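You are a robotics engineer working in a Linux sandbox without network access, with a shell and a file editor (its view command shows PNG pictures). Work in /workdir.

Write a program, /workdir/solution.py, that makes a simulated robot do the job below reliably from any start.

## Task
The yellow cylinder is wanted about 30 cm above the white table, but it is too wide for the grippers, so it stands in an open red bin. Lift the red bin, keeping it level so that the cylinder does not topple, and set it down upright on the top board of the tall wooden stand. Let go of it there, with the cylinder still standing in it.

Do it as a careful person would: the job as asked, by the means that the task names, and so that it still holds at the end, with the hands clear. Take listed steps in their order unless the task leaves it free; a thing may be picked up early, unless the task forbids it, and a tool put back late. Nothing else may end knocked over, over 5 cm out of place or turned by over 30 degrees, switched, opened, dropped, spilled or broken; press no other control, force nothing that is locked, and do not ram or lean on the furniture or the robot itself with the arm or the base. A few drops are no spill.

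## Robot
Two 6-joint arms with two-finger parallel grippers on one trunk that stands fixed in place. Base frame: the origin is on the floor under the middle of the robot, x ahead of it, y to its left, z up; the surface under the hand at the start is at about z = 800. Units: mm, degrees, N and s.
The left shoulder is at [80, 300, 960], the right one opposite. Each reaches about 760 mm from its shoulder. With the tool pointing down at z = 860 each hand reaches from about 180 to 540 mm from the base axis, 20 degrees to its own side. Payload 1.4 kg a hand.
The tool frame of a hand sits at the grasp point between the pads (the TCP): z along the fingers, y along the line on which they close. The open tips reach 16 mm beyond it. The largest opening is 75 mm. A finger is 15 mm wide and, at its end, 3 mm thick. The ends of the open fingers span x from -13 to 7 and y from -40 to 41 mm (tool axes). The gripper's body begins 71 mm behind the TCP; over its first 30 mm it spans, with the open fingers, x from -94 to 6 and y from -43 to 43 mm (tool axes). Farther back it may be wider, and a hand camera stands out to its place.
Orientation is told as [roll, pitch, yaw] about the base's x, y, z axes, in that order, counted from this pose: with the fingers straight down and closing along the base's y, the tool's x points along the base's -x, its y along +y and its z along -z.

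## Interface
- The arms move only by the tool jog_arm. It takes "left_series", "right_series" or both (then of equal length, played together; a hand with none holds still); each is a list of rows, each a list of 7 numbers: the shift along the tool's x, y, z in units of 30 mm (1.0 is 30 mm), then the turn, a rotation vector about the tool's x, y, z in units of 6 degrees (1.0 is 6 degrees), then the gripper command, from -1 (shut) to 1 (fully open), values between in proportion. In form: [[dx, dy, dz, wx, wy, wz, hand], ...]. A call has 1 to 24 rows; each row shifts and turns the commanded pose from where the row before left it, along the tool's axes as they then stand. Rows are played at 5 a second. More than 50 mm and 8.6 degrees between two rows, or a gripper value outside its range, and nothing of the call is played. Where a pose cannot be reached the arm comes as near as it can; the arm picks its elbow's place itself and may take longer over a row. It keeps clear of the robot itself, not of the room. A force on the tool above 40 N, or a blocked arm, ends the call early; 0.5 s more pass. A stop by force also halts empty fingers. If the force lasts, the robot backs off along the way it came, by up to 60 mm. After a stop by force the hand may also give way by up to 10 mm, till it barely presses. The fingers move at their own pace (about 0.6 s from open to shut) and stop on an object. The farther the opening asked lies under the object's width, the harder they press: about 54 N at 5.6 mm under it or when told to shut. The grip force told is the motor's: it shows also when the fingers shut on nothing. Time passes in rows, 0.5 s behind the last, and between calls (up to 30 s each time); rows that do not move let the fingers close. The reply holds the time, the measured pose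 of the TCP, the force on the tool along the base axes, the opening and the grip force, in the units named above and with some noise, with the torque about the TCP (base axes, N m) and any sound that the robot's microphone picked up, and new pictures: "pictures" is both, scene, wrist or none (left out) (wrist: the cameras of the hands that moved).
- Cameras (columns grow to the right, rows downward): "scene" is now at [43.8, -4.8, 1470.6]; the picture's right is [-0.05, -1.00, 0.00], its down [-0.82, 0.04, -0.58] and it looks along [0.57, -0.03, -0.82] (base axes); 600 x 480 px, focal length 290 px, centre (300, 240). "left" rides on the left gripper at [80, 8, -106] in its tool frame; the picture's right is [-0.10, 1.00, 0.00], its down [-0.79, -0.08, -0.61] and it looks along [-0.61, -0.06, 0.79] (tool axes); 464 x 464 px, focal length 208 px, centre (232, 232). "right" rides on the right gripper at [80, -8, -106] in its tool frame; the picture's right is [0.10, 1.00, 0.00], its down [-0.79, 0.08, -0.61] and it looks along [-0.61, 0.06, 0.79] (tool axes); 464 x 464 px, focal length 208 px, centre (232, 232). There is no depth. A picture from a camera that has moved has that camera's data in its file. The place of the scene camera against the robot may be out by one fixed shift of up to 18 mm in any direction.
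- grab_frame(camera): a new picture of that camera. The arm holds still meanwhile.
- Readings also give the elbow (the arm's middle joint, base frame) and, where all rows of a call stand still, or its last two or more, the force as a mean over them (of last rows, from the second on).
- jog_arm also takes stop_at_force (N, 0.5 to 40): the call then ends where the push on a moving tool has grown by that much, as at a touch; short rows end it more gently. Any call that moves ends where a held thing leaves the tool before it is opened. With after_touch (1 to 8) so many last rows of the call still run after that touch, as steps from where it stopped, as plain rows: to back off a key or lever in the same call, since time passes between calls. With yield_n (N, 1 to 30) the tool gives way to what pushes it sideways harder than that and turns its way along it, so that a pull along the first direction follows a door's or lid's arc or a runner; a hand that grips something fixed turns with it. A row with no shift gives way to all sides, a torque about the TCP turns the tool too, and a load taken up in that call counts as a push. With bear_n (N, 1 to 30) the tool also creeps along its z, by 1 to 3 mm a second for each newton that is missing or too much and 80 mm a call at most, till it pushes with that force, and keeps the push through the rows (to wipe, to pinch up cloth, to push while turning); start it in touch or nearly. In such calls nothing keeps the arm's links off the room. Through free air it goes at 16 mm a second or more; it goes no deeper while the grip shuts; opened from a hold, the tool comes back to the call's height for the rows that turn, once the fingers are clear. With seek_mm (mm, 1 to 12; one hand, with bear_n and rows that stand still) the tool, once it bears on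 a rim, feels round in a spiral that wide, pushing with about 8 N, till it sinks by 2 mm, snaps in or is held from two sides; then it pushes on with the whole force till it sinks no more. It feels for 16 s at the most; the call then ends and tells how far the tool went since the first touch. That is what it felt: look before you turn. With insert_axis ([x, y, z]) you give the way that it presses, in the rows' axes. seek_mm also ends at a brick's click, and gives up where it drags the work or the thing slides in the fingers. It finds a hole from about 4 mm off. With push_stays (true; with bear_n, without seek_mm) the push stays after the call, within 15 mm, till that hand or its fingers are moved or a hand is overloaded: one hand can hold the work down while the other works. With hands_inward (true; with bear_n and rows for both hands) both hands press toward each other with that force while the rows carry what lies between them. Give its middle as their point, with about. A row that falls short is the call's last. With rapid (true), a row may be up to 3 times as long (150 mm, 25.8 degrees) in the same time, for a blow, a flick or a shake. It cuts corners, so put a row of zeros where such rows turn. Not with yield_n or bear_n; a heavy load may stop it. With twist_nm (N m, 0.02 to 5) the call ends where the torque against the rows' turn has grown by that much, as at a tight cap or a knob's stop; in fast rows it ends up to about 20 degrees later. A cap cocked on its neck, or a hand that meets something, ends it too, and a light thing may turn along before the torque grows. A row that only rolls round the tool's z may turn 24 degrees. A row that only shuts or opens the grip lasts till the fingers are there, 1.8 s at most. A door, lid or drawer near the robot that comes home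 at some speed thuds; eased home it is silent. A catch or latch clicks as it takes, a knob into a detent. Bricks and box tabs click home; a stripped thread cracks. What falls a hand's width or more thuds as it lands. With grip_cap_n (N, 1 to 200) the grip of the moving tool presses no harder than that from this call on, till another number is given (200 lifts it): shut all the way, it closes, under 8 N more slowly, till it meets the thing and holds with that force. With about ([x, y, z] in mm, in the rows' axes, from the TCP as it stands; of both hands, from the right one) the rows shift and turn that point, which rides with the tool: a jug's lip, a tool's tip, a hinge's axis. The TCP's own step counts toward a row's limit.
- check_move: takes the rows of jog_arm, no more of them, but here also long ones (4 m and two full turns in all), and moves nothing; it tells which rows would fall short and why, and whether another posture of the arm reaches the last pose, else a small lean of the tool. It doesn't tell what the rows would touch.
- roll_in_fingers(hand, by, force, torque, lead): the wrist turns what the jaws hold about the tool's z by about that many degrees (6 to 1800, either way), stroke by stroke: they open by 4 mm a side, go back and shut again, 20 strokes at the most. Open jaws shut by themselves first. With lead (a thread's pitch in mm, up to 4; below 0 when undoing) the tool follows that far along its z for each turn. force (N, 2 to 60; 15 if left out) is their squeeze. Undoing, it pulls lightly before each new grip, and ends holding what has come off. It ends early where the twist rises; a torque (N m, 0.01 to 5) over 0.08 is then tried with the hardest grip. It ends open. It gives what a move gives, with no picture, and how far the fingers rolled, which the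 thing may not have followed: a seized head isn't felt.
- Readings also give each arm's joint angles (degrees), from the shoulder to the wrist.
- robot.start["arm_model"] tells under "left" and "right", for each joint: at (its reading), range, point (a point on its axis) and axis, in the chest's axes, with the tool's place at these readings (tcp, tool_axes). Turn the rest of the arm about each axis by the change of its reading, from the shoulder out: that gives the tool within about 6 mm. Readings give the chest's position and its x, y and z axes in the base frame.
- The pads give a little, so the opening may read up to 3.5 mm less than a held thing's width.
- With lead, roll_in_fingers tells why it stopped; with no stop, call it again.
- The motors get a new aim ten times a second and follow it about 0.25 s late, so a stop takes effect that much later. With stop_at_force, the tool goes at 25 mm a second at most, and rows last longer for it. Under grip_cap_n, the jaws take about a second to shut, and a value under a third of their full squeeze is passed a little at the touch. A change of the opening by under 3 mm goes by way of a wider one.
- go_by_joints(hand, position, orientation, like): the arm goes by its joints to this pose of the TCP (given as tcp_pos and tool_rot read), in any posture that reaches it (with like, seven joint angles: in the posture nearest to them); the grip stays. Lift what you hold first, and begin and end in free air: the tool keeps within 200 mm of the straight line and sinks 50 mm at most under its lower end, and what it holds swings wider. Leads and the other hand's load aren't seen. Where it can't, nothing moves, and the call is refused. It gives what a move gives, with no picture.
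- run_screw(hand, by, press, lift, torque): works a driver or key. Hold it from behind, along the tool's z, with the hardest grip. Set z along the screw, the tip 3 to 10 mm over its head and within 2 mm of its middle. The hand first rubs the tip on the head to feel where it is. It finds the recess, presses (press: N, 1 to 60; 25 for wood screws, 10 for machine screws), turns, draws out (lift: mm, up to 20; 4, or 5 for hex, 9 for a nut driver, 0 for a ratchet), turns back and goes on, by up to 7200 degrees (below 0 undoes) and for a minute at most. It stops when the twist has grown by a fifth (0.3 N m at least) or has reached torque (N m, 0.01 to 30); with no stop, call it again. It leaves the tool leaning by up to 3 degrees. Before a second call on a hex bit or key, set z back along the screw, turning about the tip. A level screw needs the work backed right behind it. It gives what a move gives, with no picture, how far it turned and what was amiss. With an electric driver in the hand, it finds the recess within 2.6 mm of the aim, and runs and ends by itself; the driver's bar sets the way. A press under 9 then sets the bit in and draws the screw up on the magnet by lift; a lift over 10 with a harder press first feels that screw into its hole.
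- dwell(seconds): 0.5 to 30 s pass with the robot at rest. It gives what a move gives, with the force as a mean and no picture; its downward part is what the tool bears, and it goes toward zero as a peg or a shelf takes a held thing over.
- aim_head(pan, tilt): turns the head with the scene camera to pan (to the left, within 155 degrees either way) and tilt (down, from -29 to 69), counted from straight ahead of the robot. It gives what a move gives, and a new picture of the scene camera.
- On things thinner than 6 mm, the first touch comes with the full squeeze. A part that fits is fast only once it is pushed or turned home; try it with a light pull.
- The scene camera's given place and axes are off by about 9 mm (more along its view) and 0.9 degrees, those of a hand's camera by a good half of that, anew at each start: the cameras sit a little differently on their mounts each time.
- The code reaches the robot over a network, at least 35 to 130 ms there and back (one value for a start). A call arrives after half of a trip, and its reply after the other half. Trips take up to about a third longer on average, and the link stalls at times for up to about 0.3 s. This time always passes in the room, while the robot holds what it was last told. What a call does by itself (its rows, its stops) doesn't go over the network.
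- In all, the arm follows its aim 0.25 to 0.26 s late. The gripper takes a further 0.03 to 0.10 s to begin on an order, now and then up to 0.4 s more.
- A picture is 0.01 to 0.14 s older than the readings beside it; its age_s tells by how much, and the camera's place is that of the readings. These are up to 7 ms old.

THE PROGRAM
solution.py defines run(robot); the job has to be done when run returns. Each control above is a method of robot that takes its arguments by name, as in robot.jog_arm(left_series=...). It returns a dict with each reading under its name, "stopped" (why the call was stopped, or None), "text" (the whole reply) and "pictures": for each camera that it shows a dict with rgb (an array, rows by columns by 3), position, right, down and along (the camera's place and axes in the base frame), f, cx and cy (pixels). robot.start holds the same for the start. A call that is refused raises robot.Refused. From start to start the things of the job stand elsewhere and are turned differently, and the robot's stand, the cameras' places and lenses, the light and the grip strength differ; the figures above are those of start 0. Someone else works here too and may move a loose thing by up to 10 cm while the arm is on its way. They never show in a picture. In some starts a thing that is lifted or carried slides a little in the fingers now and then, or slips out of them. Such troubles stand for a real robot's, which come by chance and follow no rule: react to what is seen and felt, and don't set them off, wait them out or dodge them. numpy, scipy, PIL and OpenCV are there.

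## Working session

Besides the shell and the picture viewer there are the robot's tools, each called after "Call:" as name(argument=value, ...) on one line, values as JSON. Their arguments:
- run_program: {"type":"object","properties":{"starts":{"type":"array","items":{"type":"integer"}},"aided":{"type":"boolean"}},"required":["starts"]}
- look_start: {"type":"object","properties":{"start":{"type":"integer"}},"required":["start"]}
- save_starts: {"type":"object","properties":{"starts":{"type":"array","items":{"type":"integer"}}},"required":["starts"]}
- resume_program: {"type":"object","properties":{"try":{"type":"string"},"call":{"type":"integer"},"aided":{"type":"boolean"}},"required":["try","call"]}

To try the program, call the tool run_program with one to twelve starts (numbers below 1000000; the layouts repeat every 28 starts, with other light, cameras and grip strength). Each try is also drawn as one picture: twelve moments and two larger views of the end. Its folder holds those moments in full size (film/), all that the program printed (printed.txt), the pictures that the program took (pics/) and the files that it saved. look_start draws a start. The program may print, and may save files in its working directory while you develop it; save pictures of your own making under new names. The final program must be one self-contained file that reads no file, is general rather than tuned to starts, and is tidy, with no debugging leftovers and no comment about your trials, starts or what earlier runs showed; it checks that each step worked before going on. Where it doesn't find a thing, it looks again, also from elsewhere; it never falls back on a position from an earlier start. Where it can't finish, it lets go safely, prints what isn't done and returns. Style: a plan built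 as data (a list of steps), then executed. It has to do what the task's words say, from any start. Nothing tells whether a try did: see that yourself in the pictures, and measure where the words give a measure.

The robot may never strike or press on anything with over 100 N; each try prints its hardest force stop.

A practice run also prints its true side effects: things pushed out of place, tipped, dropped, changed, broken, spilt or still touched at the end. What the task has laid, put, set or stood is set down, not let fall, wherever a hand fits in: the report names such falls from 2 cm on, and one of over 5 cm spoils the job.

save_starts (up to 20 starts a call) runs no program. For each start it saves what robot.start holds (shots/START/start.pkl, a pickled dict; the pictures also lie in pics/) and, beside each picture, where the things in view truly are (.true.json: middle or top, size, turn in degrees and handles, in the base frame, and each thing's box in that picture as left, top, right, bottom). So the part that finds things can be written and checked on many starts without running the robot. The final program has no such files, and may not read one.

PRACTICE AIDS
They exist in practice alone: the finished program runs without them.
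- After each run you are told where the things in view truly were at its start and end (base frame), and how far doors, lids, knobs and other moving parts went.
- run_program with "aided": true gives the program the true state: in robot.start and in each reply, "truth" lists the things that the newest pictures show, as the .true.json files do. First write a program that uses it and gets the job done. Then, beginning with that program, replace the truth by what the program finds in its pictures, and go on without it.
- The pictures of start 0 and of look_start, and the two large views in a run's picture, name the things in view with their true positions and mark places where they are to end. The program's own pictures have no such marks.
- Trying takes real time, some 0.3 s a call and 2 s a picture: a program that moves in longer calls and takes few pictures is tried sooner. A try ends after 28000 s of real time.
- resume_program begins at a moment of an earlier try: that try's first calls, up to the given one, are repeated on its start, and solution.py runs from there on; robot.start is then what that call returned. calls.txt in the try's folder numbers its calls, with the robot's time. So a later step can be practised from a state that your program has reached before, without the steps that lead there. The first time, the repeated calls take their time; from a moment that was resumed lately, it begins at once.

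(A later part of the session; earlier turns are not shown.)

View /workdir/pics/a.png

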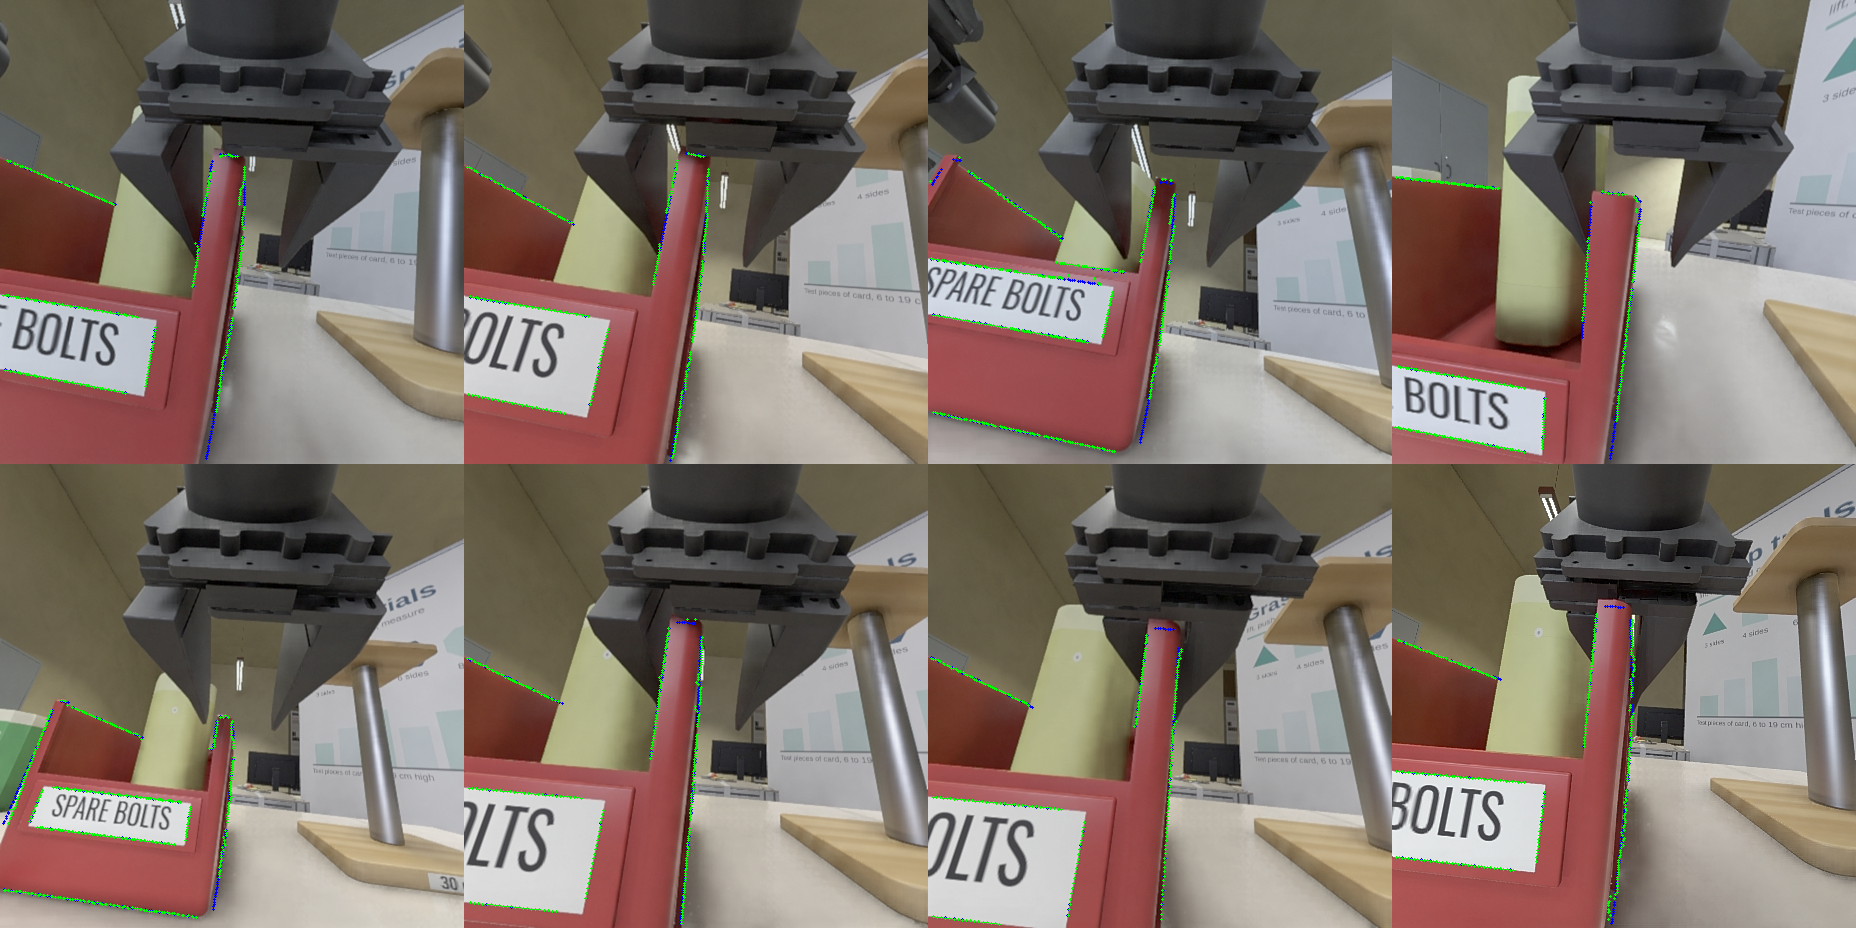

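```bash
cd /workdir; cat dev/core.py
```

```text
"""Lift the red bin by a side wall, keep it level, and set it on the top board of the stand.

Units are mm and degrees. A pose is a 4 x 4 matrix in the base frame. The frames of the bin and
of the stand sit under their middles; the bin's x runs from its low front wall to its back wall.
"""
from collections import namedtuple
from itertools import product

import cv2
import numpy as np
from scipy.spatial.transform import Rotation

TABLE_Z = 800.0
STAND_HEIGHT = 300.0
CLUTTER_Z = TABLE_Z + 145  # hands travel above whatever else stands on the table
UP = np.array([0.0, 0.0, 1.0])
SIDES = ("left", "right")
AJAR, SHUT = 0.15, -1.0
STANDOFF = 100.0
HOVER = 32.0


class StepFailed(Exception):
    """A step's check shows that it did not do its part."""


# ---------------------------------------------------------------- poses

def pose(position=(0, 0, 0), turn=(0, 0, 0)):
    matrix = np.eye(4)
    matrix[:3, :3] = Rotation.from_rotvec(turn, degrees=True).as_matrix()
    matrix[:3, 3] = position
    return matrix


FINGERS_DOWN = pose(turn=(0, 180, 0))
inverse = np.linalg.inv


def length(vectors):
    return np.linalg.norm(vectors, axis=-1)


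def place(frame, points):
    """Points of a frame (or of a stack of frames) in the outer frame."""
    return points @ np.swapaxes(frame[..., :3, :3], -1, -2) + frame[..., None, :3, 3]


def rotvec(matrix):
    return Rotation.from_matrix(matrix[:3, :3]).as_rotvec(degrees=True)


def nudged(frame, change):
    """The frame shifted by change[:3] and turned on the spot by change[3:], in base axes."""
    result = pose(frame[:3, 3] + change[:3], change[3:])
    result[:3, :3] = result[:3, :3] @ frame[:3, :3]
    return result


def change(first, second):
    """The nudge that takes the first frame to the second."""
    return np.r_[second[:3, 3] - first[:3, 3], rotvec(second[:3, :3] @ first[:3, :3].T)]


def raised(frame, height):
    return pose(height * UP) @ frame


def tilt_of(frame):
    return np.degrees(np.arccos(np.clip(frame[2, 2], -1, 1)))


def spot_of(frame):
    """x, y, z and yaw."""
    return np.r_[frame[:3, 3], np.degrees(np.arctan2(frame[1, 0], frame[0, 0]))]


def level(spots):
    """Level frames at the given x, y, z and yaw."""
    spots = np.asarray(spots, float)
    frames = np.tile(np.eye(4), spots.shape[:-1] + (1, 1))
    yaw = np.radians(spots[..., 3])
    frames[..., 0, 0] = frames[..., 1, 1] = np.cos(yaw)
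    frames[..., 1, 0], frames[..., 0, 1] = np.sin(yaw), -np.sin(yaw)
    frames[..., :3, 3] = spots[..., :3]
    return frames


def on_table(frame):
    x, y, _, yaw = spot_of(frame)
    return level([x, y, TABLE_Z, yaw])


# ---------------------------------------------------------------- shapes

class Shape:
    """A thing of one colour, made of boxes (low corner, high corner), with points on its edges.

    contrast mixes a pixel's colour into the values that tell the thing from its surroundings.
    covers are boxes of other colours that go with the thing.
    """

    def __init__(self, colour, contrast, boxes, loops, covers):
        self.colour = colour
        self.contrast = np.array(contrast, float)
        self.boxes, self.covers = np.array(boxes, float), np.array(covers, float)
        points, directions = [], []
        for loop in loops:
            corners = np.array(loop, float)
            ends = np.roll(corners, -1, axis=0) if len(corners) > 2 else corners[1:]
            for start, end in zip(corners, ends):
                span = length(end - start)
                rounding = np.clip(0.06 * span, 2.5, 9)
                for distance in np.arange(rounding, span - rounding, 1.0):
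                    points.append(start + (end - start) * distance / span)
                    directions.append((end - start) / span)
        self.points, self.directions = np.array(points), np.array(directions)


def rectangle(x, y, z):
    return [(-x, y, z), (x, y, z), (x, -y, z), (-x, -y, z)]


def bin_shape(d=(117.0, 74.6, 70.0, 63.0, -120.3, 53.7, 35.2, 60.2)):
    x, y, sill, post, label_x, label_y, label_low, label_high = d
    rim, wall = 125.0, 3.0
    boxes = [[(-x, y - wall, 0), (x, y, rim)], [(-x, -y, 0), (x, wall - y, rim)],
             [(x - wall, -y, 0), (x, y, rim)], [(-x, -y, 0), (wall - x, y, sill)],
             [(-x, post, 0), (wall - x, y, rim)], [(-x, -y, 0), (wall - x, -post, rim)],
             [(-x, -y, 0), (x, y, wall)]]
    notch = [(-x, -post, rim), (-x, -post, sill), (-x, post, sill), (-x, post, rim)]
    label = [(label_x, -label_y, label_low), (label_x, label_y, label_low),
             (label_x, label_y, label_high), (label_x, -label_y, label_high)]
    uprights = list(zip(rectangle(x, y, 0), rectangle(x, y, rim)))
    inner_rims = [[(-x, side, rim), (x, side, rim)] for side in (y - wall, wall - y)]
    loops = [rectangle(x, y, 0), rectangle(x, y, rim) + notch, label] + uprights + inner_rims
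    cylinder = [[(-a, -b, wall), (a, b, 196)] for a, b in ((40, 16), (30, 30), (16, 40))]
    return Shape("red", np.eye(3), boxes, loops, [(label[0], label[2])] + cylinder)


def stand_shape():
    boards = [(75, STAND_HEIGHT - 11, STAND_HEIGHT), (100, 0, 14)]
    boxes = [[(-half, -half, low), (half, half, high)] for half, low, high in boards]
    loops = [rectangle(half, half, z) for half, *heights in boards for z in heights]
    return Shape("wood", [[1], [0], [-1]], boxes, loops, [[(-18, -18, 14), (18, 18, 285)]])


BIN, STAND = bin_shape(), stand_shape()
BIN_BULK = [[(-120, -77, 0), (118, 77, 125)], [(-50, -50, 0), (50, 50, 196)]]
STAND_BULK = [[(-85, -85, 283), (85, 85, 300)], [(-22, -22, 0), (22, 22, 290)],
              [(-100, -100, 0), (100, 100, 16)]]
BIN_HULL = np.array([(x, y, z) for x, y, z in product((-117, -58, 0, 58, 117), (-75, 0, 75), (0, 62, 125))
                     if abs(x) == 117 or y], float)


# ---------------------------------------------------------------- seeing

def sample(image, pixels, mode=cv2.INTER_NEAREST):
    pixels = np.clip(pixels, -1e4, 1e4).astype(np.float32)
    return cv2.remap(image, pixels[..., 0], pixels[..., 1], mode, borderMode=cv2.BORDER_REPLICATE)


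class View:
    """One picture with its camera. screens are spheres (centres, radii) that may hide things."""

    def __init__(self, picture, screens=None):
        self.eye = np.array(picture["position"], float)
        self.axes = np.array([picture["right"], picture["down"], picture["along"]], float)
        self.focal = picture["f"]
        self.centre = np.array([picture["cx"], picture["cy"]]) - 0.5
        self.screens = screens
        rgb = np.asarray(picture["rgb"], np.float32)
        self.size = np.array(rgb.shape[1::-1])
        high, low = rgb.max(2), rgb.min(2)
        greys = rgb[(high > 70) & (high < 245) & (low > 0.72 * high)]
        if len(greys) > 500:
            rgb = rgb / np.median(greys / greys.mean(1, keepdims=True), axis=0)
        self.rgb = rgb
        hue, sat, val = cv2.split(cv2.cvtColor(cv2.GaussianBlur(rgb, (0, 0), 0.7), cv2.COLOR_RGB2HSV))
        masks = {"red": ((hue < 19) | (hue > 335)) & (sat > 0.32) & (sat * val > 14),
                 "wood": (hue > 22) & (hue < 47) & (sat > 0.22) & (val > 35),
                 "yellow": (hue > 49) & (hue < 85) & (sat > 0.2) & (val > 55),
                 "other": (hue > 90) & (hue < 320) & (sat > 0.45) & (val > 45),
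                 "dark": (val < 75) & (sat * val < 14)}
        self.masks = {name: mask.astype(np.uint8) for name, mask in masks.items()}

    def project(self, points):
        local = (points - self.eye) @ self.axes.T
        return self.centre + self.focal * local[..., :2] / np.maximum(local[..., 2:], 1.0)

    def rays(self, pixels):
        flat = (pixels - self.centre) / self.focal
        return flat @ self.axes[:2] + self.axes[2]

    def at_height(self, pixel, z):
        ray = self.rays(pixel)
        return self.eye + ray * (z - self.eye[2]) / min(ray[2], -1e-3)

    def shows(self, points):
        """Which points lie in the picture and behind no screen."""
        pixels, sight = self.project(points), points - self.eye
        shown = (sight @ self.axes[2] > 10) & ((pixels > 3) & (pixels < self.size - 4)).all(1)
        if self.screens is not None:
            centres, radii = self.screens
            share = np.clip(sight @ (centres - self.eye).T / length(sight)[:, None] ** 2, 0, 1)
            shown &= (length(self.eye + share[..., None] * sight[:, None] - centres) > radii).all(1)
        return shown

    def covered(self, shape, frame, pixels):
        """Which pixels would have the shape's colour if it stood at this pose."""
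        eye = (self.eye - frame[:3, 3]) @ frame[:3, :3]
        slowness = 1 / ((self.rays(pixels.reshape(-1, 2)) @ frame[:3, :3]).T + 1e-12)

        def depth(boxes):
            a, b = ((boxes[:, end] - eye)[..., None] * slowness for end in (0, 1))
            enter, leave = np.minimum(a, b).max(1), np.maximum(a, b).min(1)
            return np.where((enter <= leave) & (leave > 0), enter, np.inf).min(0)

        return (depth(shape.boxes) < depth(shape.covers)).reshape(pixels.shape[:-1])

    def outline(self, shape, frame):
        """Evenly spaced points of the shape's outline, with their pixels and outward normals."""
        pixels = self.project(place(frame, shape.points))
        along = self.project(place(frame, shape.points + shape.directions)) - pixels
        keep = np.flatnonzero(np.diff(np.cumsum(length(along)) // 2.5, prepend=0))
        keep = keep[self.shows(place(frame, shape.points[keep]))]
        points, pixels = shape.points[keep], pixels[keep]
        normals = along[keep, ::-1] * [1, -1] / length(along[keep])[:, None]
        sides = self.covered(shape, frame, pixels[:, None] + normals[:, None] * [[-0.2], [0.2]])
        outward = sides[:, 0].astype(int) - sides[:, 1]
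        keep = outward != 0
        return points[keep], pixels[keep], (normals * outward[:, None])[keep]

    def edges(self, shape, pixels, normals, reach):
        """The nearest ends of the shape's colour along the normals, and which were found."""
        def across(offsets):
            return pixels[:, None] + normals[:, None] * offsets[..., None]

        steps = np.arange(-reach, reach + 1.0)
        inside = sample(self.masks[shape.colour], across(steps[None])) > 0
        distance = np.where(inside[:, :-1] & ~inside[:, 1:], np.abs(steps[:-1] + 0.5), np.inf)
        offset = steps[distance.argmin(1), None] + 0.5
        profile = sample(self.rgb, across(offset + np.arange(-2.5, 2.6, 0.5)), cv2.INTER_LINEAR)
        profile = (profile - profile[:, -1:]) @ shape.contrast
        share = (profile * profile[:, :1]).sum(2) / (length(profile[:, :1]) ** 2 + 1e-6)
        offset = offset - 2.75 + 0.5 * np.clip(share, 0, 1).sum(1, keepdims=True)
        return pixels + normals * offset, np.isfinite(distance.min(1))

    def fit(self, shape, guess, spread, reach):
        """Pull the shape's outline onto the picture's edges; spread is the guess's uncertainty.

        Returns the pose and the share of the outline that lies on an edge there.
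        """
        frame, stiffness = guess, np.array(spread, float) ** -2
        for window in np.round(np.geomspace(reach, 2.6, 10)):
            points, pixels, normals = self.outline(shape, frame)
            if len(points) < 20:
                return guess, 0.0
            edges, found = self.edges(shape, pixels, normals, window)

            def misses(trial):
                return ((self.project(place(trial, points)) - edges) * normals).sum(1)

            for _ in range(3):
                miss = misses(frame)
                slopes = np.array([misses(nudged(frame, 0.01 * axis)) - miss for axis in np.eye(6)]) / 0.01
                trust = found / (window / 1.5 * (1 + (3 * miss / window) ** 2)) ** 2
                pull = stiffness * change(frame, guess) - slopes @ (trust * miss)
                frame = nudged(frame, np.linalg.solve((slopes * trust) @ slopes.T + np.diag(stiffness), pull))
        return frame, np.mean(found & (np.abs(misses(frame)) < 1.8))

    def overlap(self, shape, frame):
        """How well the shape's area agrees with its colour in the picture, from 0 to 1."""
        pixels = np.dstack(np.meshgrid(*(np.arange(1.0, n, 4) for n in self.size)))
        drawn = self.covered(shape, frame, pixels)
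        seen = (self.masks[shape.colour][1::4, 1::4] & cv2.dilate(drawn.astype(np.uint8), np.ones((7, 7)))) > 0
        excused = drawn & ~seen & ((self.masks["dark"] | self.masks["yellow"])[1::4, 1::4] > 0)
        return (drawn & seen).sum() / max(1, (drawn | seen).sum() - 0.8 * excused.sum())

    def best_fit(self, shape, guesses, spread, reach):
        """The best pose from several guesses and its score from 0 to 1."""
        fits = sorted((self.fit(shape, guess, spread, reach) for guess in guesses), key=lambda fit: -fit[1])
        scored = [(frame, share * self.overlap(shape, frame)) for frame, share in fits[:5]]
        return max(scored, key=lambda fit: fit[1], default=(None, 0.0))

    def blobs(self, colour, height, area):
        """Where patches of this colour lie within reach, taken to be at this height over the table."""
        mask = cv2.morphologyEx(self.masks[colour], cv2.MORPH_CLOSE, np.ones((5, 5)))
        stats = cv2.connectedComponentsWithStats(mask)[2][1:]
        points = [self.at_height(row[:2] + row[2:4] / 2, TABLE_Z + height) for row in stats if row[4] > area]
        return [point[:2] for point in points if 180 < point[0] < 900 and abs(point[1]) < 800]

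    def search(self, shape, height, yaws):
        """Find a shape that stands anywhere on the table; None if it isn't seen."""
        guesses = [level([x, y, TABLE_Z, yaw]) for x, y in self.blobs(shape.colour, height, 200) for yaw in yaws]
        frame, score = self.best_fit(shape, guesses, (100, 100, 8, 0.7, 0.7, 40), 22)
        return frame if score > 0.3 else None

    def find_bin(self):
        return self.search(BIN, 65, range(0, 360, 30))

    def find_stand(self):
        return self.search(STAND, STAND_HEIGHT, (-30, 0, 30))

    def cylinder_stands(self, bin_pose):
        """Whether yellow is seen from the bin's rim up to near the height of the upright cylinder."""
        feet = np.array(list(product(range(-70, 71, 10), range(-30, 31, 10), [0])), float)
        towards = (self.eye - bin_pose[:3, 3]) @ bin_pose[:3, :3] * [1, 1, 0]
        towards /= length(towards)
        flank = np.array([40 * (np.cos(a) * towards + np.sin(a) * np.cross(UP, towards)) + z * UP
                          for a in np.linspace(-1, 1, 5) for z in np.linspace(100, 168, 8)])
        yellow = sample(self.masks["yellow"], self.project(place(bin_pose, feet[:, None] + flank)))
        return yellow.mean(1).max() > 0.85


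# ---------------------------------------------------------------- arm model

SHOULDER_OFFSET, UPPER_ARM, FOREARM, WRIST_LINK, ELBOW_CRANK = 20.0, 264.0, 252.2, 74.0, 13.76
WRIST_IN_TOOL = np.array([-44.3, 0.0, -166.0])
JOINT_LOW = np.array([-145, -88, ELBOW_CRANK, -88, -88, -118])
< truncated lines 322-461 >
...s_rotvec(degrees=True)) @ FINGERS_DOWN

    @property
    def opening(self):
        return self.rig.reading[self.side + "_finger_gap"]

    def spheres(self):
        return self.chain.spheres(self.chain.solve(self.tool))

    def rows(self, poses, pace):
        """Rows that lead the command through the poses at pace mm a row, easing in and out."""
        poses = [self.aim] + list(poses)
        legs = [change(a, b) for a, b in zip(poses, poses[1:])]
        marks = np.cumsum([0] + [max(length(leg[:3]), 5 * length(leg[3:]), 1e-6) for leg in legs])
        count = int(np.ceil(marks[-1] / pace)) + 2
        speeds = np.minimum(np.minimum(np.arange(count), np.arange(count)[::-1]) + 1, 3)
        rows, last = [], self.aim
        for at in np.interp(np.cumsum(speeds) / speeds.sum() * marks[-1], marks, range(len(marks))):
            index = min(int(at), len(legs) - 1)
            now = nudged(poses[index], (at - index) * legs[index])
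            step = inverse(last) @ now
            rows.append(np.r_[step[:3, 3] / 30, rotvec(step) / 6, self.fingers].tolist())
            last = now
        return rows

    def play(self, rows):
        for first in range(0, len(rows), 24):
            self.rig.reading = self.rig.robot.jog_arm(**{self.side + "_series": rows[first:first + 24]})
            if self.rig.reading["stopped"]:
                self.aim = self.tool
                raise StepFailed(f"the {self.side} arm stopped: {self.rig.reading['stopped']}")

    def move(self, poses, pace):
        self.play(self.rows(poses, pace))
        self.aim = poses[-1]

    def set_fingers(self, command):
        ramp = np.r_[np.linspace(self.fingers, command, 7)[1:], [command] * 3]
        self.fingers = command
        self.play([[0.0] * 6 + [float(value)] for value in ramp])

    def travel(self, goal, obstacles):
        """Take the empty hand to a pose, round the obstacles and over the things on the table."""
        def cost(joints):
            centres = self.chain.spheres(joints)
            low = shortfall(centres[..., 2] - ARM_RADII - CLUTTER_Z, 20) * (centres[..., 0] > 230)
            return travel_cost(centres, 300 * shortfall(clearance(centres, ARM_RADII, obstacles), 45) + 2 * low)

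        path = best_path(self.chain.solve(self.tool), self.chain.solve(goal), [14] * 6,
                         lambda joints: cost(joints) + 100 * shortfall(joint_room(joints), 6).sum(-1))
        require_clear(clearance(self.chain.spheres(path), ARM_RADII, obstacles))
        self.move(self.chain.forward(path[1:])[0], 30)


class Rig:
    """The robot's arms and cameras."""

    def __init__(self, robot):
        self.robot, self.reading = robot, robot.start
        self.arms = {side: Arm(self, side) for side in SIDES}

    def scene(self, reply=None):
        reply = reply or self.robot.grab_frame(camera="scene")
        centres = np.concatenate([arm.spheres() for arm in self.arms.values()])
        return View(reply["pictures"]["scene"], (centres, np.tile(ARM_RADII, 2)))

    def turn_head(self, pan, tilt):
        self.reading = self.robot.aim_head(pan=float(pan), tilt=float(min(tilt, 65)))
        return self.scene(self.reading)

    def face(self, points):
        """Turn the head to the middle of the points."""
        sights = np.array(points) - self.robot.start["pictures"]["scene"]["position"]
        x, y, z = (sights / length(sights)[:, None]).mean(0)
        return self.turn_head(np.degrees(np.arctan2(y, x)), np.degrees(np.arctan2(-z, np.hypot(x, y))))

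    def wrist(self, arm):
        return View(self.robot.grab_frame(camera=arm.side)["pictures"][arm.side])


# ---------------------------------------------------------------- grips

Grip = namedtuple("Grip", "cost side hold turn")


def wall_hold(wall, pitch):
    """The tool in the bin's frame: astride a side wall, leaning from upright towards the bin's back."""
    return pose((-60, 73 * wall, 100), (0, -pitch, 0)) @ FINGERS_DOWN


def backed_off(tool):
    return tool @ pose((0, 0, -STANDOFF))


def best_grip(arms, source, target, obstacles):
    """The hand, hold and turn of the bin that leave most room on the way from source to target."""
    turns = np.arange(-45, 46, 5.0)
    ends = level([np.r_[target, spot_of(source)[3] + turn] for turn in turns])
    grips = []
    for side, wall, pitch in product(SIDES, (1, -1), range(50, 81, 3)):
        hold, chain = wall_hold(wall, pitch), arms[side].chain
        holds = np.stack(np.broadcast_arrays(source @ hold, ends @ hold))
        joints = chain.solve(np.concatenate([holds, raised(holds, HOVER), backed_off(holds)]))
        room = joint_room(joints).min(0)
        bend = joints[..., 2].min(0) - ELBOW_CRANK
        space = clearance(chain.spheres(joints), ARM_RADII, obstacles).min((0, 2))
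        cost = (12 * shortfall(room, 20) + 20 * shortfall(bend, 50) + 12 * shortfall(space + 15, 45)
                + ((pitch - 56) / 14) ** 2 + (turns / 22) ** 2)
        grips += [Grip(cost[i], side, hold, turns[i]) for i in np.flatnonzero((room > 5) & (bend > 22) & (space > -12))]
    return min(grips, key=lambda grip: grip.cost, default=None)


# ---------------------------------------------------------------- the job

HEAD_SWEEP = [(0, 50), (30, 48), (-30, 48), (0, 30)]
PARK_JOINTS = {"left": (60, -25, 115, 75, 0, 0), "right": (-25, -25, 115, 75, 0, 0)}


class Job:
    """What is known about the things, and the steps of the plan."""

    def __init__(self, robot):
        self.rig = Rig(robot)
        self.bin = self.stand = None  # poses as the scene camera sees them
        self.others = []  # other things on the table, as obstacles
        self.arm = self.grip = None
        self.hold = None  # the tool in the bin's frame, as the hand's camera sees it
        self.drift = np.zeros(6)  # from where the held bin was sent to where it is seen
        self.misreading = np.zeros(6)  # from where the readings put it to where it is seen
        self.sent = None  # where it was last sent, drift taken off
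        self.end_yaw = 0.0

    def obstacles(self, with_bin=True):
        things = [(on_table(self.stand), STAND_BULK)] + self.others
        return TRUNK + ROOM + things + [(self.bin, BIN_BULK)] * with_bin

    def board(self):
        return place(self.stand, STAND_HEIGHT * UP[None])[0]

    def goal(self):
        return level(np.r_[self.board(), self.end_yaw])

    # -- looking

    def note(self, view):
        """Take the places of the things from a view of the table; False if it lacks one."""
        bin_pose, stand = view.find_bin(), view.find_stand()
        self.bin = self.bin if bin_pose is None else bin_pose
        self.stand = self.stand if stand is None else stand
        self.others = [(level([x, y, TABLE_Z, 0]), [[(-35, -35, 0), (35, 35, CLUTTER_Z - TABLE_Z)]])
                       for x, y in view.blobs("other", 60, 40)] or self.others
        return bin_pose is not None and stand is not None

    def see_hold(self, guesses, spread):
        """The tool in the bin's frame from the hand's camera; guesses are of the same kind."""
        tool = self.arm.tool
        frame, score = self.rig.wrist(self.arm).best_fit(BIN, [tool @ inverse(hold) for hold in guesses], spread, 40)
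        if score < 0.25:
            raise StepFailed("the hand's camera does not show the bin where it should be")
        return inverse(frame) @ tool

    def watch_load(self):
        """Check that the bin is still held, and measure how it hangs and where the stand is."""
        if self.arm.opening < 1:
            raise StepFailed("the bin is not in the fingers")
        self.hold = self.see_hold([self.hold], (8, 8, 8, 4, 4, 4))
        view = self.rig.scene()
        read = self.arm.tool @ inverse(self.hold)
        self.bin = nudged(read, self.misreading)
        seen, score = view.best_fit(BIN, [self.bin, read, raised(read, -20)], (15, 15, 15, 3, 3, 3), 16)
        if score > 0.3:
            self.bin, self.misreading = seen, change(read, seen)
        self.drift = change(self.sent @ inverse(self.hold), self.bin)

    # -- moving the held bin

    def send(self, bin_poses, loads, pace):
        """Lead the bin through the poses; loads are the shares of its weight that the arm bears."""
        commands = []
        for bin_pose, load in zip(bin_poses, loads):
            target = nudged(bin_pose, -self.drift)
            self.sent = target @ self.hold
            commands.append(nudged(self.sent, load * self.arm.chain.lift_for(self.sent, target[:3, 3])))
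        self.arm.move(commands, pace)

    def steady(self, target, within):
        """Correct the held bin until it is seen level and near the target."""
        for _ in range(4):
            if length(change(self.bin, target)[:3]) < within and tilt_of(self.bin) < 2:
                return
            self.send([target], [1], 8)
            self.watch_load()
        if length(change(self.bin, target)[:3]) > 2.5 * within or tilt_of(self.bin) > 7:
            raise StepFailed("the bin does not come level and into place")

    # -- steps

    def survey(self):
        found = self.bin is None and self.note(self.rig.scene(self.rig.robot.start))
        if not found and not any(self.note(self.rig.turn_head(*angles)) for angles in HEAD_SWEEP):
            raise StepFailed("the bin and the stand are not both seen")
        self.note(self.rig.face([self.bin[:3, 3], self.board() + 100 * UP]))

    def choose_grip(self):
        self.grip = best_grip(self.rig.arms, on_table(self.bin), self.board(), self.obstacles(with_bin=False))
        if self.grip is None:
            raise StepFailed("no hand reaches both the bin and the stand")
        self.arm = self.rig.arms[self.grip.side]
        self.end_yaw = spot_of(self.bin)[3] + self.grip.turn

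    def park(self, arm):
        goal = arm.chain.forward(np.array(PARK_JOINTS[arm.side], float))[0]
        if length(change(arm.tool, goal)[:3]) > 25:
            arm.travel(goal, self.obstacles())

    def park_free_hand(self):
        self.park(next(arm for arm in self.rig.arms.values() if arm is not self.arm))

    def approach(self):
        self.arm.fingers = AJAR
        self.arm.travel(backed_off(on_table(self.bin) @ self.grip.hold), self.obstacles())
        before = self.bin
        self.note(self.rig.scene())
        moved = change(before, self.bin)
        if length(moved[:2]) > 20 or abs(moved[5]) > 8:
            raise StepFailed("the bin has been moved")

    def align(self, wanted, within):
        """Bring the open hand to a pose in the bin's frame, guided by its camera."""
        for _ in range(4):
            error = change(self.hold, wanted)
            if length(error[:3]) < within and length(error[3:]) < within / 2:
                return
            self.arm.move([self.arm.aim @ inverse(self.hold) @ wanted], 12)
            self.hold = self.see_hold([wanted], (10, 10, 10, 3, 3, 3))
        if length(change(self.hold, wanted)[:3]) > 2.5 * within:
            raise StepFailed("the hand does not come into line with the bin's wall")

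    def straddle_wall(self):
        guess = inverse(on_table(self.bin)) @ self.arm.tool
        shifts = [(0, 0, 0), (0, 25, 0), (0, -25, 0), (0, 0, 20), (0, 0, -20)]
        self.hold = self.see_hold([pose(shift) @ guess for shift in shifts], (25, 25, 25, 5, 5, 5))
        self.align(backed_off(self.grip.hold), 8)
        self.align(self.grip.hold, 3.5)

    def close_fingers(self):
        self.arm.set_fingers(SHUT)
        if not 1 < self.arm.opening < 16:
            raise StepFailed("the fingers did not close on the wall")
        self.sent = self.arm.aim
        self.misreading = change(self.arm.tool @ inverse(self.hold), self.bin)
        self.watch_load()

    def lift_off(self):
        start = level(spot_of(self.bin))
        self.send([start, raised(start, HOVER)], [1, 1], 8)
        self.watch_load()
        self.steady(raised(start, HOVER), 16)

    def carry(self):
        obstacles, chain = self.obstacles(with_bin=False), self.arm.chain
        radii = np.r_[ARM_RADII, np.zeros(len(BIN_HULL))]

        def bodies(spots):
            joints = chain.solve(level(spots) @ self.hold)
            return joints, np.concatenate([chain.spheres(joints), place(level(spots), BIN_HULL)], -2)

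        def cost(spots):
            joints, centres = bodies(spots)
            strain = shortfall(joint_room(joints), 15) + shortfall(joints[..., 2] - ELBOW_CRANK, 40)
            return travel_cost(centres, 300 * shortfall(clearance(centres, radii, obstacles), 45)) + 300 * strain.sum(-1)

        path = best_path(spot_of(self.bin), spot_of(raised(self.goal(), HOVER)), (50, 50, 70, 6), cost)
        require_clear(clearance(bodies(path)[1], radii, obstacles))
        way = np.cumsum(length(np.diff(path[:, :3], axis=0)))
        stages = np.ceil(way / way[-1] * np.ceil(way[-1] / 130) - 1e-9)
        for stage in np.unique(stages):
            poses = level(path[1:][stages == stage])
            self.send(poses, [1] * len(poses), 16)
            self.watch_load()
        self.steady(raised(self.goal(), HOVER), 9)

    def set_down(self):
        self.send([self.goal(), self.goal()], [1, 0], 5)
        self.watch_load()
        for _ in range(3):
            before = self.arm.tool
            self.arm.move([raised(before, -3)], 5)
            if before[2, 3] - self.arm.tool[2, 3] < 3:
                return
        raise StepFailed("the board does not take the bin's weight")

    def let_go(self):
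        self.arm.set_fingers(AJAR)
        self.arm.move([raised(backed_off(self.arm.aim), 8)], 10)

    def clear_away(self):
        self.park(self.arm)

    def check_result(self):
        view = self.rig.scene()
        self.bin, score = view.best_fit(BIN, [self.bin, self.goal()], (20, 20, 10, 3, 3, 10), 16)
        if score < 0.3 or length(change(self.bin, self.goal())[:3]) > 50 or tilt_of(self.bin) > 6:
            raise StepFailed("the bin is not seen upright on the board")
        if not view.cylinder_stands(self.bin):
            raise StepFailed("the cylinder is not seen standing in the bin")


Step = namedtuple("Step", "name action")
PLAN = [
    Step("find the bin and the stand", Job.survey),
    Step("choose a hand and a grip", Job.choose_grip),
    Step("park the free hand", Job.park_free_hand),
    Step("bring the hand before the bin", Job.approach),
    Step("put the fingers astride the wall", Job.straddle_wall),
    Step("grip the wall", Job.close_fingers),
    Step("lift the bin and level it", Job.lift_off),
    Step("carry the bin over the board", Job.carry),
    Step("set the bin down", Job.set_down),
    Step("let go", Job.let_go),
    Step("take the hand away", Job.clear_away),
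    Step("check the result", Job.check_result),
]


def run(robot):
    job = Job(robot)
    for step in PLAN:
        try:
            step.action(job)
        except (StepFailed, robot.Refused) as trouble:
            print(f"Not done: {step.name}: {trouble}")
            return
    print("Done.")
```

```bash
cd /workdir; cat dev/wrap.py; cat dev/ed.py; cat dev/util.py; cat dev/t4.py; ls dev runs
```

```text
# ===== development logging =====
import pickle as _pk, time as _tm
np.set_printoptions(precision=1,suppress=True,linewidth=220)
def _show(T): return None if T is None else np.r_[T[:3,3],Rotation.from_matrix(T[:3,:3]).as_euler('xyz',degrees=True)]
_LOG=[];_TXT=[]
import builtins as _b
def print(*a):
    t=' '.join(str(x) for x in a);_TXT.append(t)
    if not t.startswith((' ','==')): _b.print(t)
class _Spy:
    def __init__(s,r): s._r=r; s.start=r.start; s.Refused=r.Refused; s.truth=None
    def __getattr__(s,n):
        def f(**k):
            r=getattr(s._r,n)(**k)
            for x in r.get('truth',[]) if n=='grab_frame' else []:
                if x['name']=='parts bin': s.truth=[(y['name'][:5],y['centre'],y['yaw']+90,y['tilt'],y['foot_top_z']) for y in r['truth'] if y['name'] in('parts bin','yellow cylinder')]
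            if n=='jog_arm':
                extra={a:b for a,b in r.items() if not a.startswith(('left_','right_','chest','head','pictures','text','time_s','truth','right joints','left joints')) and b}
                if extra: print('   EXTRA',r['time_s'],extra)
            return r
        return f
def _wrap(cls,name,after):
    old=getattr(cls,name)
    def new(s,*a,**k):
        out=old(s,*a,**k); after(s,out,*a,**k); return out
    setattr(cls,name,new)
def _mv(s,o,*a,**k):
    r=s.rig.reading
    print('   mv t',r['time_s'],s.side,'aim',_show(s.aim@FINGERS_DOWN),'err',change(s.aim,s.tool),'F',r[s.side+'_contact_force'],'gap',s.opening,r[s.side+'_grip_force'],'q',s.chain.solve(s.aim).round())
_wrap(Arm,'move',_mv);_wrap(Arm,'set_fingers',_mv)
_wrap(View,'best_fit',lambda s,o,shape,*a:print('     fit','scene' if s.screens else 'wrist',shape.colour,_show(o[0]),'%.2f'%o[1]))
_wrap(Job,'see_hold',lambda s,o,*a:print('   hold',_show(o@FINGERS_DOWN)))
def _wl(s,o,*a):
    print('   LOAD bin',_show(s.bin),'drift',s.drift,'TRUE',s.rig.robot.truth)
    _LOG.append(dict(step=_STEP[0],side=s.arm.side,base=s.arm.chain.base,aim=s.arm.aim,tool=s.arm.tool,hold=s.hold,bin=s.bin,stand=s.stand,truth=s.rig.robot.truth,t=s.rig.reading['time_s']))
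_wrap(Job,'watch_load',_wl)
_STEP=[None]
def _named(st):
    def f(job):
        _STEP[0]=st.name
        print('==',st.name,'t',job.rig.reading['time_s'],'cpu %.1f'%_tm.process_time()); out=st.action(job)
        if st.action is Job.choose_grip: print('   GRIP',job.grip.side,_show(job.grip.hold@FINGERS_DOWN),job.grip.turn,'%.1f'%job.grip.cost)
        return out
    return st._replace(action=f)
PLAN[:]=[_named(s) for s in PLAN]
_run=run
def run(robot):
    try: _run(_Spy(robot))
    finally: _pk.dump(_LOG,open('log.pkl','wb')); open('log.txt','w').write('\n'.join(_TXT)+'\n')
P='/workdir/dev/core.py'
s=open(P).read()
def rep(a,b):
    global s
    assert s.count(a)==1,(s.count(a),a)
    s=s.replace(a,b)
def span(a,b,new):
    global s
    assert s.count(a)==1,(s.count(a),a)
    i=s.index(a);j=s.index(b,i) if b else len(s)
    s=s[:i]+new+s[j:]
def done():
    open(P,'w').write(s);open('/workdir/solution.py','w').write(s+open('/workdir/dev/wrap.py').read())
import sys,json,glob,pickle,time; sys.path.insert(0,'/workdir/dev')
from core import *
import core
from PIL import Image
np.set_printoptions(precision=1,suppress=True,linewidth=220)
def show(T): return np.r_[T[:3,3],Rotation.from_matrix(T[:3,:3]).as_euler('xyz',degrees=True)]
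def load(f):
    p=json.load(open(f[:-4]+'.json'));p['rgb']=np.array(Image.open(f).convert('RGB')); return p
def overlay(view,shape,T,z=1,gamma=.7):
    im=cv2.resize((255*(np.clip(view.rgb,0,255)/255)**gamma).astype(np.uint8),None,fx=z,fy=z,interpolation=cv2.INTER_CUBIC)
    P,uv,n=view.outline(shape,T)
    for u in uv: cv2.circle(im,tuple(int(x) for x in (u+.5)*z),1,(0,0,255),-1)
    if len(uv):
        e,ok=view.edges(shape,uv,n,4)
        for u in e[ok]: cv2.circle(im,tuple(int(x) for x in (u+.5)*z),1,(0,255,0),-1)
    return im[::-1,::-1] if im.shape[0]==im.shape[1] else im
def save(ims,n,f='/workdir/pics/a.png'):
    ims=list(ims)+[ims[0]*0]*(-len(ims)%n)
    Image.fromarray(np.vstack([np.hstack(ims[i:i+n]) for i in range(0,len(ims),n)])).save(f)
import sys,time,pickle,json; sys.path.insert(0,'dev')
from core import *
np.set_printoptions(precision=1,suppress=True,linewidth=220)
def show(T): return np.r_[T[:3,3],Rotation.from_matrix(T[:3,:3]).as_euler('xyz',degrees=True)]
class Fake:
    def __init__(s,i): s.start=pickle.load(open(f'shots/{i}/start.pkl','rb'))
def mv(s,poses,pace):
    rows=s.rows(poses,pace);s.aim=poses[-1];r=dict(s.rig.reading);v=show(s.aim@FINGERS_DOWN)
    r[s.side+'_tcp_pos']=v[:3];r[s.side+'_tool_rot']=v[3:];s.rig.reading=r
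    c=clearance(s.chain.spheres(s.chain.solve(np.array(poses))),ARM_RADII,job.obstacles()).min(1)
    print('   ',s.side,len(rows),'clr',c[0].round(),c.min().round(),c[-1].round(),*[p[:3,3].round().astype(int) for p in poses[7::8]],end='')
Arm.move=mv
for i in map(int,sys.argv[1:]):
    t=time.time();job=Job(Fake(i))
    ok=job.note(job.rig.scene(job.rig.robot.start))
    if not ok: print(i,'not found');continue
    job.choose_grip();g=job.grip
    print(i,g.side,show(g.hold@FINGERS_DOWN)[[1,4]],g.turn,'%.1f'%g.cost,end='')
    job.park_free_hand();job.arm.travel(backed_off(on_table(job.bin)@g.hold),job.obstacles());print(' %.1fs'%(time.time()-t))
dev:
base.py
core.py
ed.py
feas.py
kin.py
mont.py
t1.pkl
t1.py
t2.py
t2b.py
t3.py
t4.py
t5.py
t6.py
util.py
vis.py
wrap.py

runs:
003_start0
004_start0
005_start4
006_start0
006_start4
```

```bash
cd /workdir; sed -n 315,470p dev/core.py
```

```text
# ---------------------------------------------------------------- arm model

SHOULDER_OFFSET, UPPER_ARM, FOREARM, WRIST_LINK, ELBOW_CRANK = 20.0, 264.0, 252.2, 74.0, 13.76
WRIST_IN_TOOL = np.array([-44.3, 0.0, -166.0])
JOINT_LOW = np.array([-145, -88, ELBOW_CRANK, -88, -88, -118])
JOINT_HIGH = np.array([145, 118, 175, 88, 88, 118])
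JOINT_SAG = np.array([0, 3.0, 3.0, 8.0, 30.0, 30.0]) / 1000  # degrees per mm of the bin's lever
HAND_SPHERES = np.array([(-44, 0, -122, 38), (80, 0, -112, 22), (40, 0, -108, 14)]
                        + [(x, sign * y, z, radius) for sign in (1, -1) for x, y, z, radius in
                           ((-72, 28, -82, 28), (-18, 28, -82, 28), (-25, 34, -38, 24), (-3, 30, 2, 14))], float)
ARM_RADII = np.r_[[48.0] * 8, 36.0, HAND_SPHERES[:, 3]]


class Chain:
    """Kinematics of one arm. Joints: swivel, shoulder, elbow, wrist pitch, wrist yaw, roll."""

    def __init__(self, base):
        self.base = base

    def forward(self, joints):
        """The tool's pose, and a point and the axis of each joint."""
        swivel, shoulder, elbow, pitch, yaw, roll = np.moveaxis(np.radians(joints)[..., None], -2, 0)
        out = np.cos(swivel) * [1, 0, 0] + np.sin(swivel) * [0, 1, 0]
        across = np.cross(UP, out)

        def leaning(angle):
            return out * np.sin(angle) + UP * np.cos(angle)

        link = leaning(shoulder + elbow + pitch)
        at_shoulder = self.base + SHOULDER_OFFSET * out
        at_elbow = at_shoulder + UPPER_ARM * leaning(shoulder)
        at_pitch = at_elbow + FOREARM * leaning(shoulder + elbow - np.radians(ELBOW_CRANK))
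        at_wrist = at_pitch + WRIST_LINK * link
        hinge = np.cross(link, across)
        z = link * np.cos(yaw) + across * np.sin(yaw)
        x = -hinge * np.cos(roll) + np.cross(hinge, z) * np.sin(roll)
        tool = np.tile(np.eye(4), z.shape[:-1] + (1, 1))
        tool[..., :3, :3] = np.stack([x, np.cross(z, x), z], -1)
        tool[..., :3, 3] = at_wrist - tool[..., :3, :3] @ WRIST_IN_TOOL
        points = np.stack(np.broadcast_arrays(self.base, at_shoulder, at_elbow, at_pitch, at_wrist, at_wrist), -2)
        axes = np.stack(np.broadcast_arrays(UP, across, across, across, hinge, z), -2)
        return tool, points, axes

    def solve(self, tool):
        """The joints for a pose of the tool. Out of reach, the elbow comes out past its range."""
        wrist = tool[..., :3, 3] + tool[..., :3, :3] @ WRIST_IN_TOOL - self.base
        x, z = tool[..., :3, 0], tool[..., :3, 2]
        swivel = np.arctan2(wrist[..., 1], wrist[..., 0])
        out = np.stack([np.cos(swivel), np.sin(swivel), 0 * swivel], -1)
        across = np.cross(UP, out)
        lean = np.arctan2((z * out).sum(-1), z[..., 2]) % (2 * np.pi)
        radius = length(wrist[..., :2]) - SHOULDER_OFFSET - WRIST_LINK * np.sin(lean)
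        height = wrist[..., 2] - WRIST_LINK * np.cos(lean)
        cosine = (radius ** 2 + height ** 2 - UPPER_ARM ** 2 - FOREARM ** 2) / (2 * UPPER_ARM * FOREARM)
        bend = np.arccos(np.clip(cosine, -1, 1)) - np.maximum(cosine - 1, 0)
        shoulder = np.arctan2(radius, height) - np.arctan2(FOREARM * np.sin(bend), UPPER_ARM + FOREARM * np.cos(bend))
        elbow = bend + np.radians(ELBOW_CRANK)
        unrolled = out * np.cos(lean)[..., None] - UP * np.sin(lean)[..., None]
        roll = np.arctan2((np.cross(unrolled, x) * z).sum(-1), (unrolled * x).sum(-1))
        yaw = np.arcsin(np.clip((z * across).sum(-1), -1, 1))
        return np.degrees(np.stack([swivel, shoulder, elbow, lean - shoulder - elbow, yaw, roll], -1))

    def spheres(self, joints):
        """Centres of the spheres of ARM_RADII that enclose the arm."""
        tool, points, axes = self.forward(joints)
        shoulder, elbow, pitch, wrist = (points[..., i, :] for i in (1, 2, 3, 4))
        links = [(shoulder + elbow) / 2] + [elbow + (pitch - elbow) * t for t in np.linspace(0, 1, 6)]
        links += [wrist, wrist + 40 * axes[..., 4, :]]
        return np.concatenate([np.stack(links, -2), place(tool, HAND_SPHERES[:, :3])], -2)

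    def lift_for(self, tool, weight_at):
        """The nudge of the command that makes up for the joints' give under the bin's weight."""
        _, points, axes = self.forward(self.solve(tool))
        turns = axes * (JOINT_SAG * np.cross(axes, weight_at - points)[:, 2])[:, None]
        return np.r_[np.cross(np.radians(turns), tool[:3, 3] - points).sum(0), turns.sum(0)]


def joint_room(joints):
    """Degrees from the nearest end of any joint's range."""
    return np.minimum(joints - JOINT_LOW, JOINT_HIGH - joints).min(-1)


# ---------------------------------------------------------------- path planning

TRUNK = [(np.eye(4), [[(-120, -400, 850), (168, 400, 884)], [(-30, -30, 850), (30, 30, 1550)]])]
ROOM = [(np.eye(4), [[(190, -1500, 0), (1500, 1500, TABLE_Z)], [(-900, -1500, 0), (1500, -590, 2000)]])]


def clearance(centres, radii, obstacles):
    """Each sphere's distance from the nearest of the obstacles (pose, boxes)."""
    nearest = np.inf
    for frame, boxes in obstacles:
        local = (centres - frame[:3, 3]) @ frame[:3, :3]
        for low, high in np.array(boxes, float):
            outside = np.abs(local - (low + high) / 2) - (high - low) / 2
            nearest = np.minimum(nearest, length(np.maximum(outside, 0)) + np.minimum(outside.max(-1), 0))
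    return nearest - radii


def shortfall(value, wanted):
    return (np.maximum(wanted - value, 0) / wanted) ** 2


def best_path(start, goal, spread, cost):
    """The cheapest chain of straight legs over three free waypoints, as closely spaced points."""
    blend = np.array([np.interp(np.linspace(0, 4, 33), range(5), row) for row in np.eye(5)]).T
    random = np.random.default_rng(0)
    best = mean = np.linspace(start, goal, 5)
    scatter = np.outer([0, 1, 1, 1, 0], spread)
    for _ in range(24):
        trials = np.concatenate([[best], mean + scatter * random.standard_normal((99, 5, len(start)))])
        elite = trials[np.argsort(cost(blend @ trials))[:12]]
        scatter = 0.5 * scatter + 0.5 * np.sqrt(((elite - mean) ** 2).mean(0))
        best, mean = elite[0], elite.mean(0)
    return blend @ best


def travel_cost(centres, penalty):
    """The way that the spheres go along each path, counted dearer where they have a penalty."""
    steps = length(np.diff(centres, axis=-3))
    return (steps * (1 + penalty[..., 1:, :] + penalty[..., :-1, :])).sum(-2).mean(-1)


def require_clear(room):
    """A path may be tight only where its ends are."""
    if room.min() < min(room[0].min(), room[-1].min(), 10) - 8:
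        raise StepFailed("there is no clear way")


# ---------------------------------------------------------------- the robot

class Arm:
    """One arm with its commanded pose. rig.reading is always the robot's latest reply."""

    def __init__(self, rig, side):
        self.rig, self.side = rig, side
        swivel, shoulder = rig.reading["arm_model"][side]["point"][:2]
        self.chain = Chain(np.r_[swivel[:2], shoulder[2]] + rig.reading["chest position"])
        self.aim = self.tool
        self.fingers = 1.0

    @property
    def tool(self):
        turn = Rotation.from_euler("xyz", self.rig.reading[self.side + "_tool_rot"], degrees=True)
        return pose(self.rig.reading[self.side + "_tcp_pos"], turn.as_rotvec(degrees=True)) @ FINGERS_DOWN

    @property
    def opening(self):
        return self.rig.reading[self.side + "_finger_gap"]

    def spheres(self):
        return self.chain.spheres(self.chain.solve(self.tool))

    def rows(self, poses, pace):
        """Rows that lead the command through the poses at pace mm a row, easing in and out."""
```

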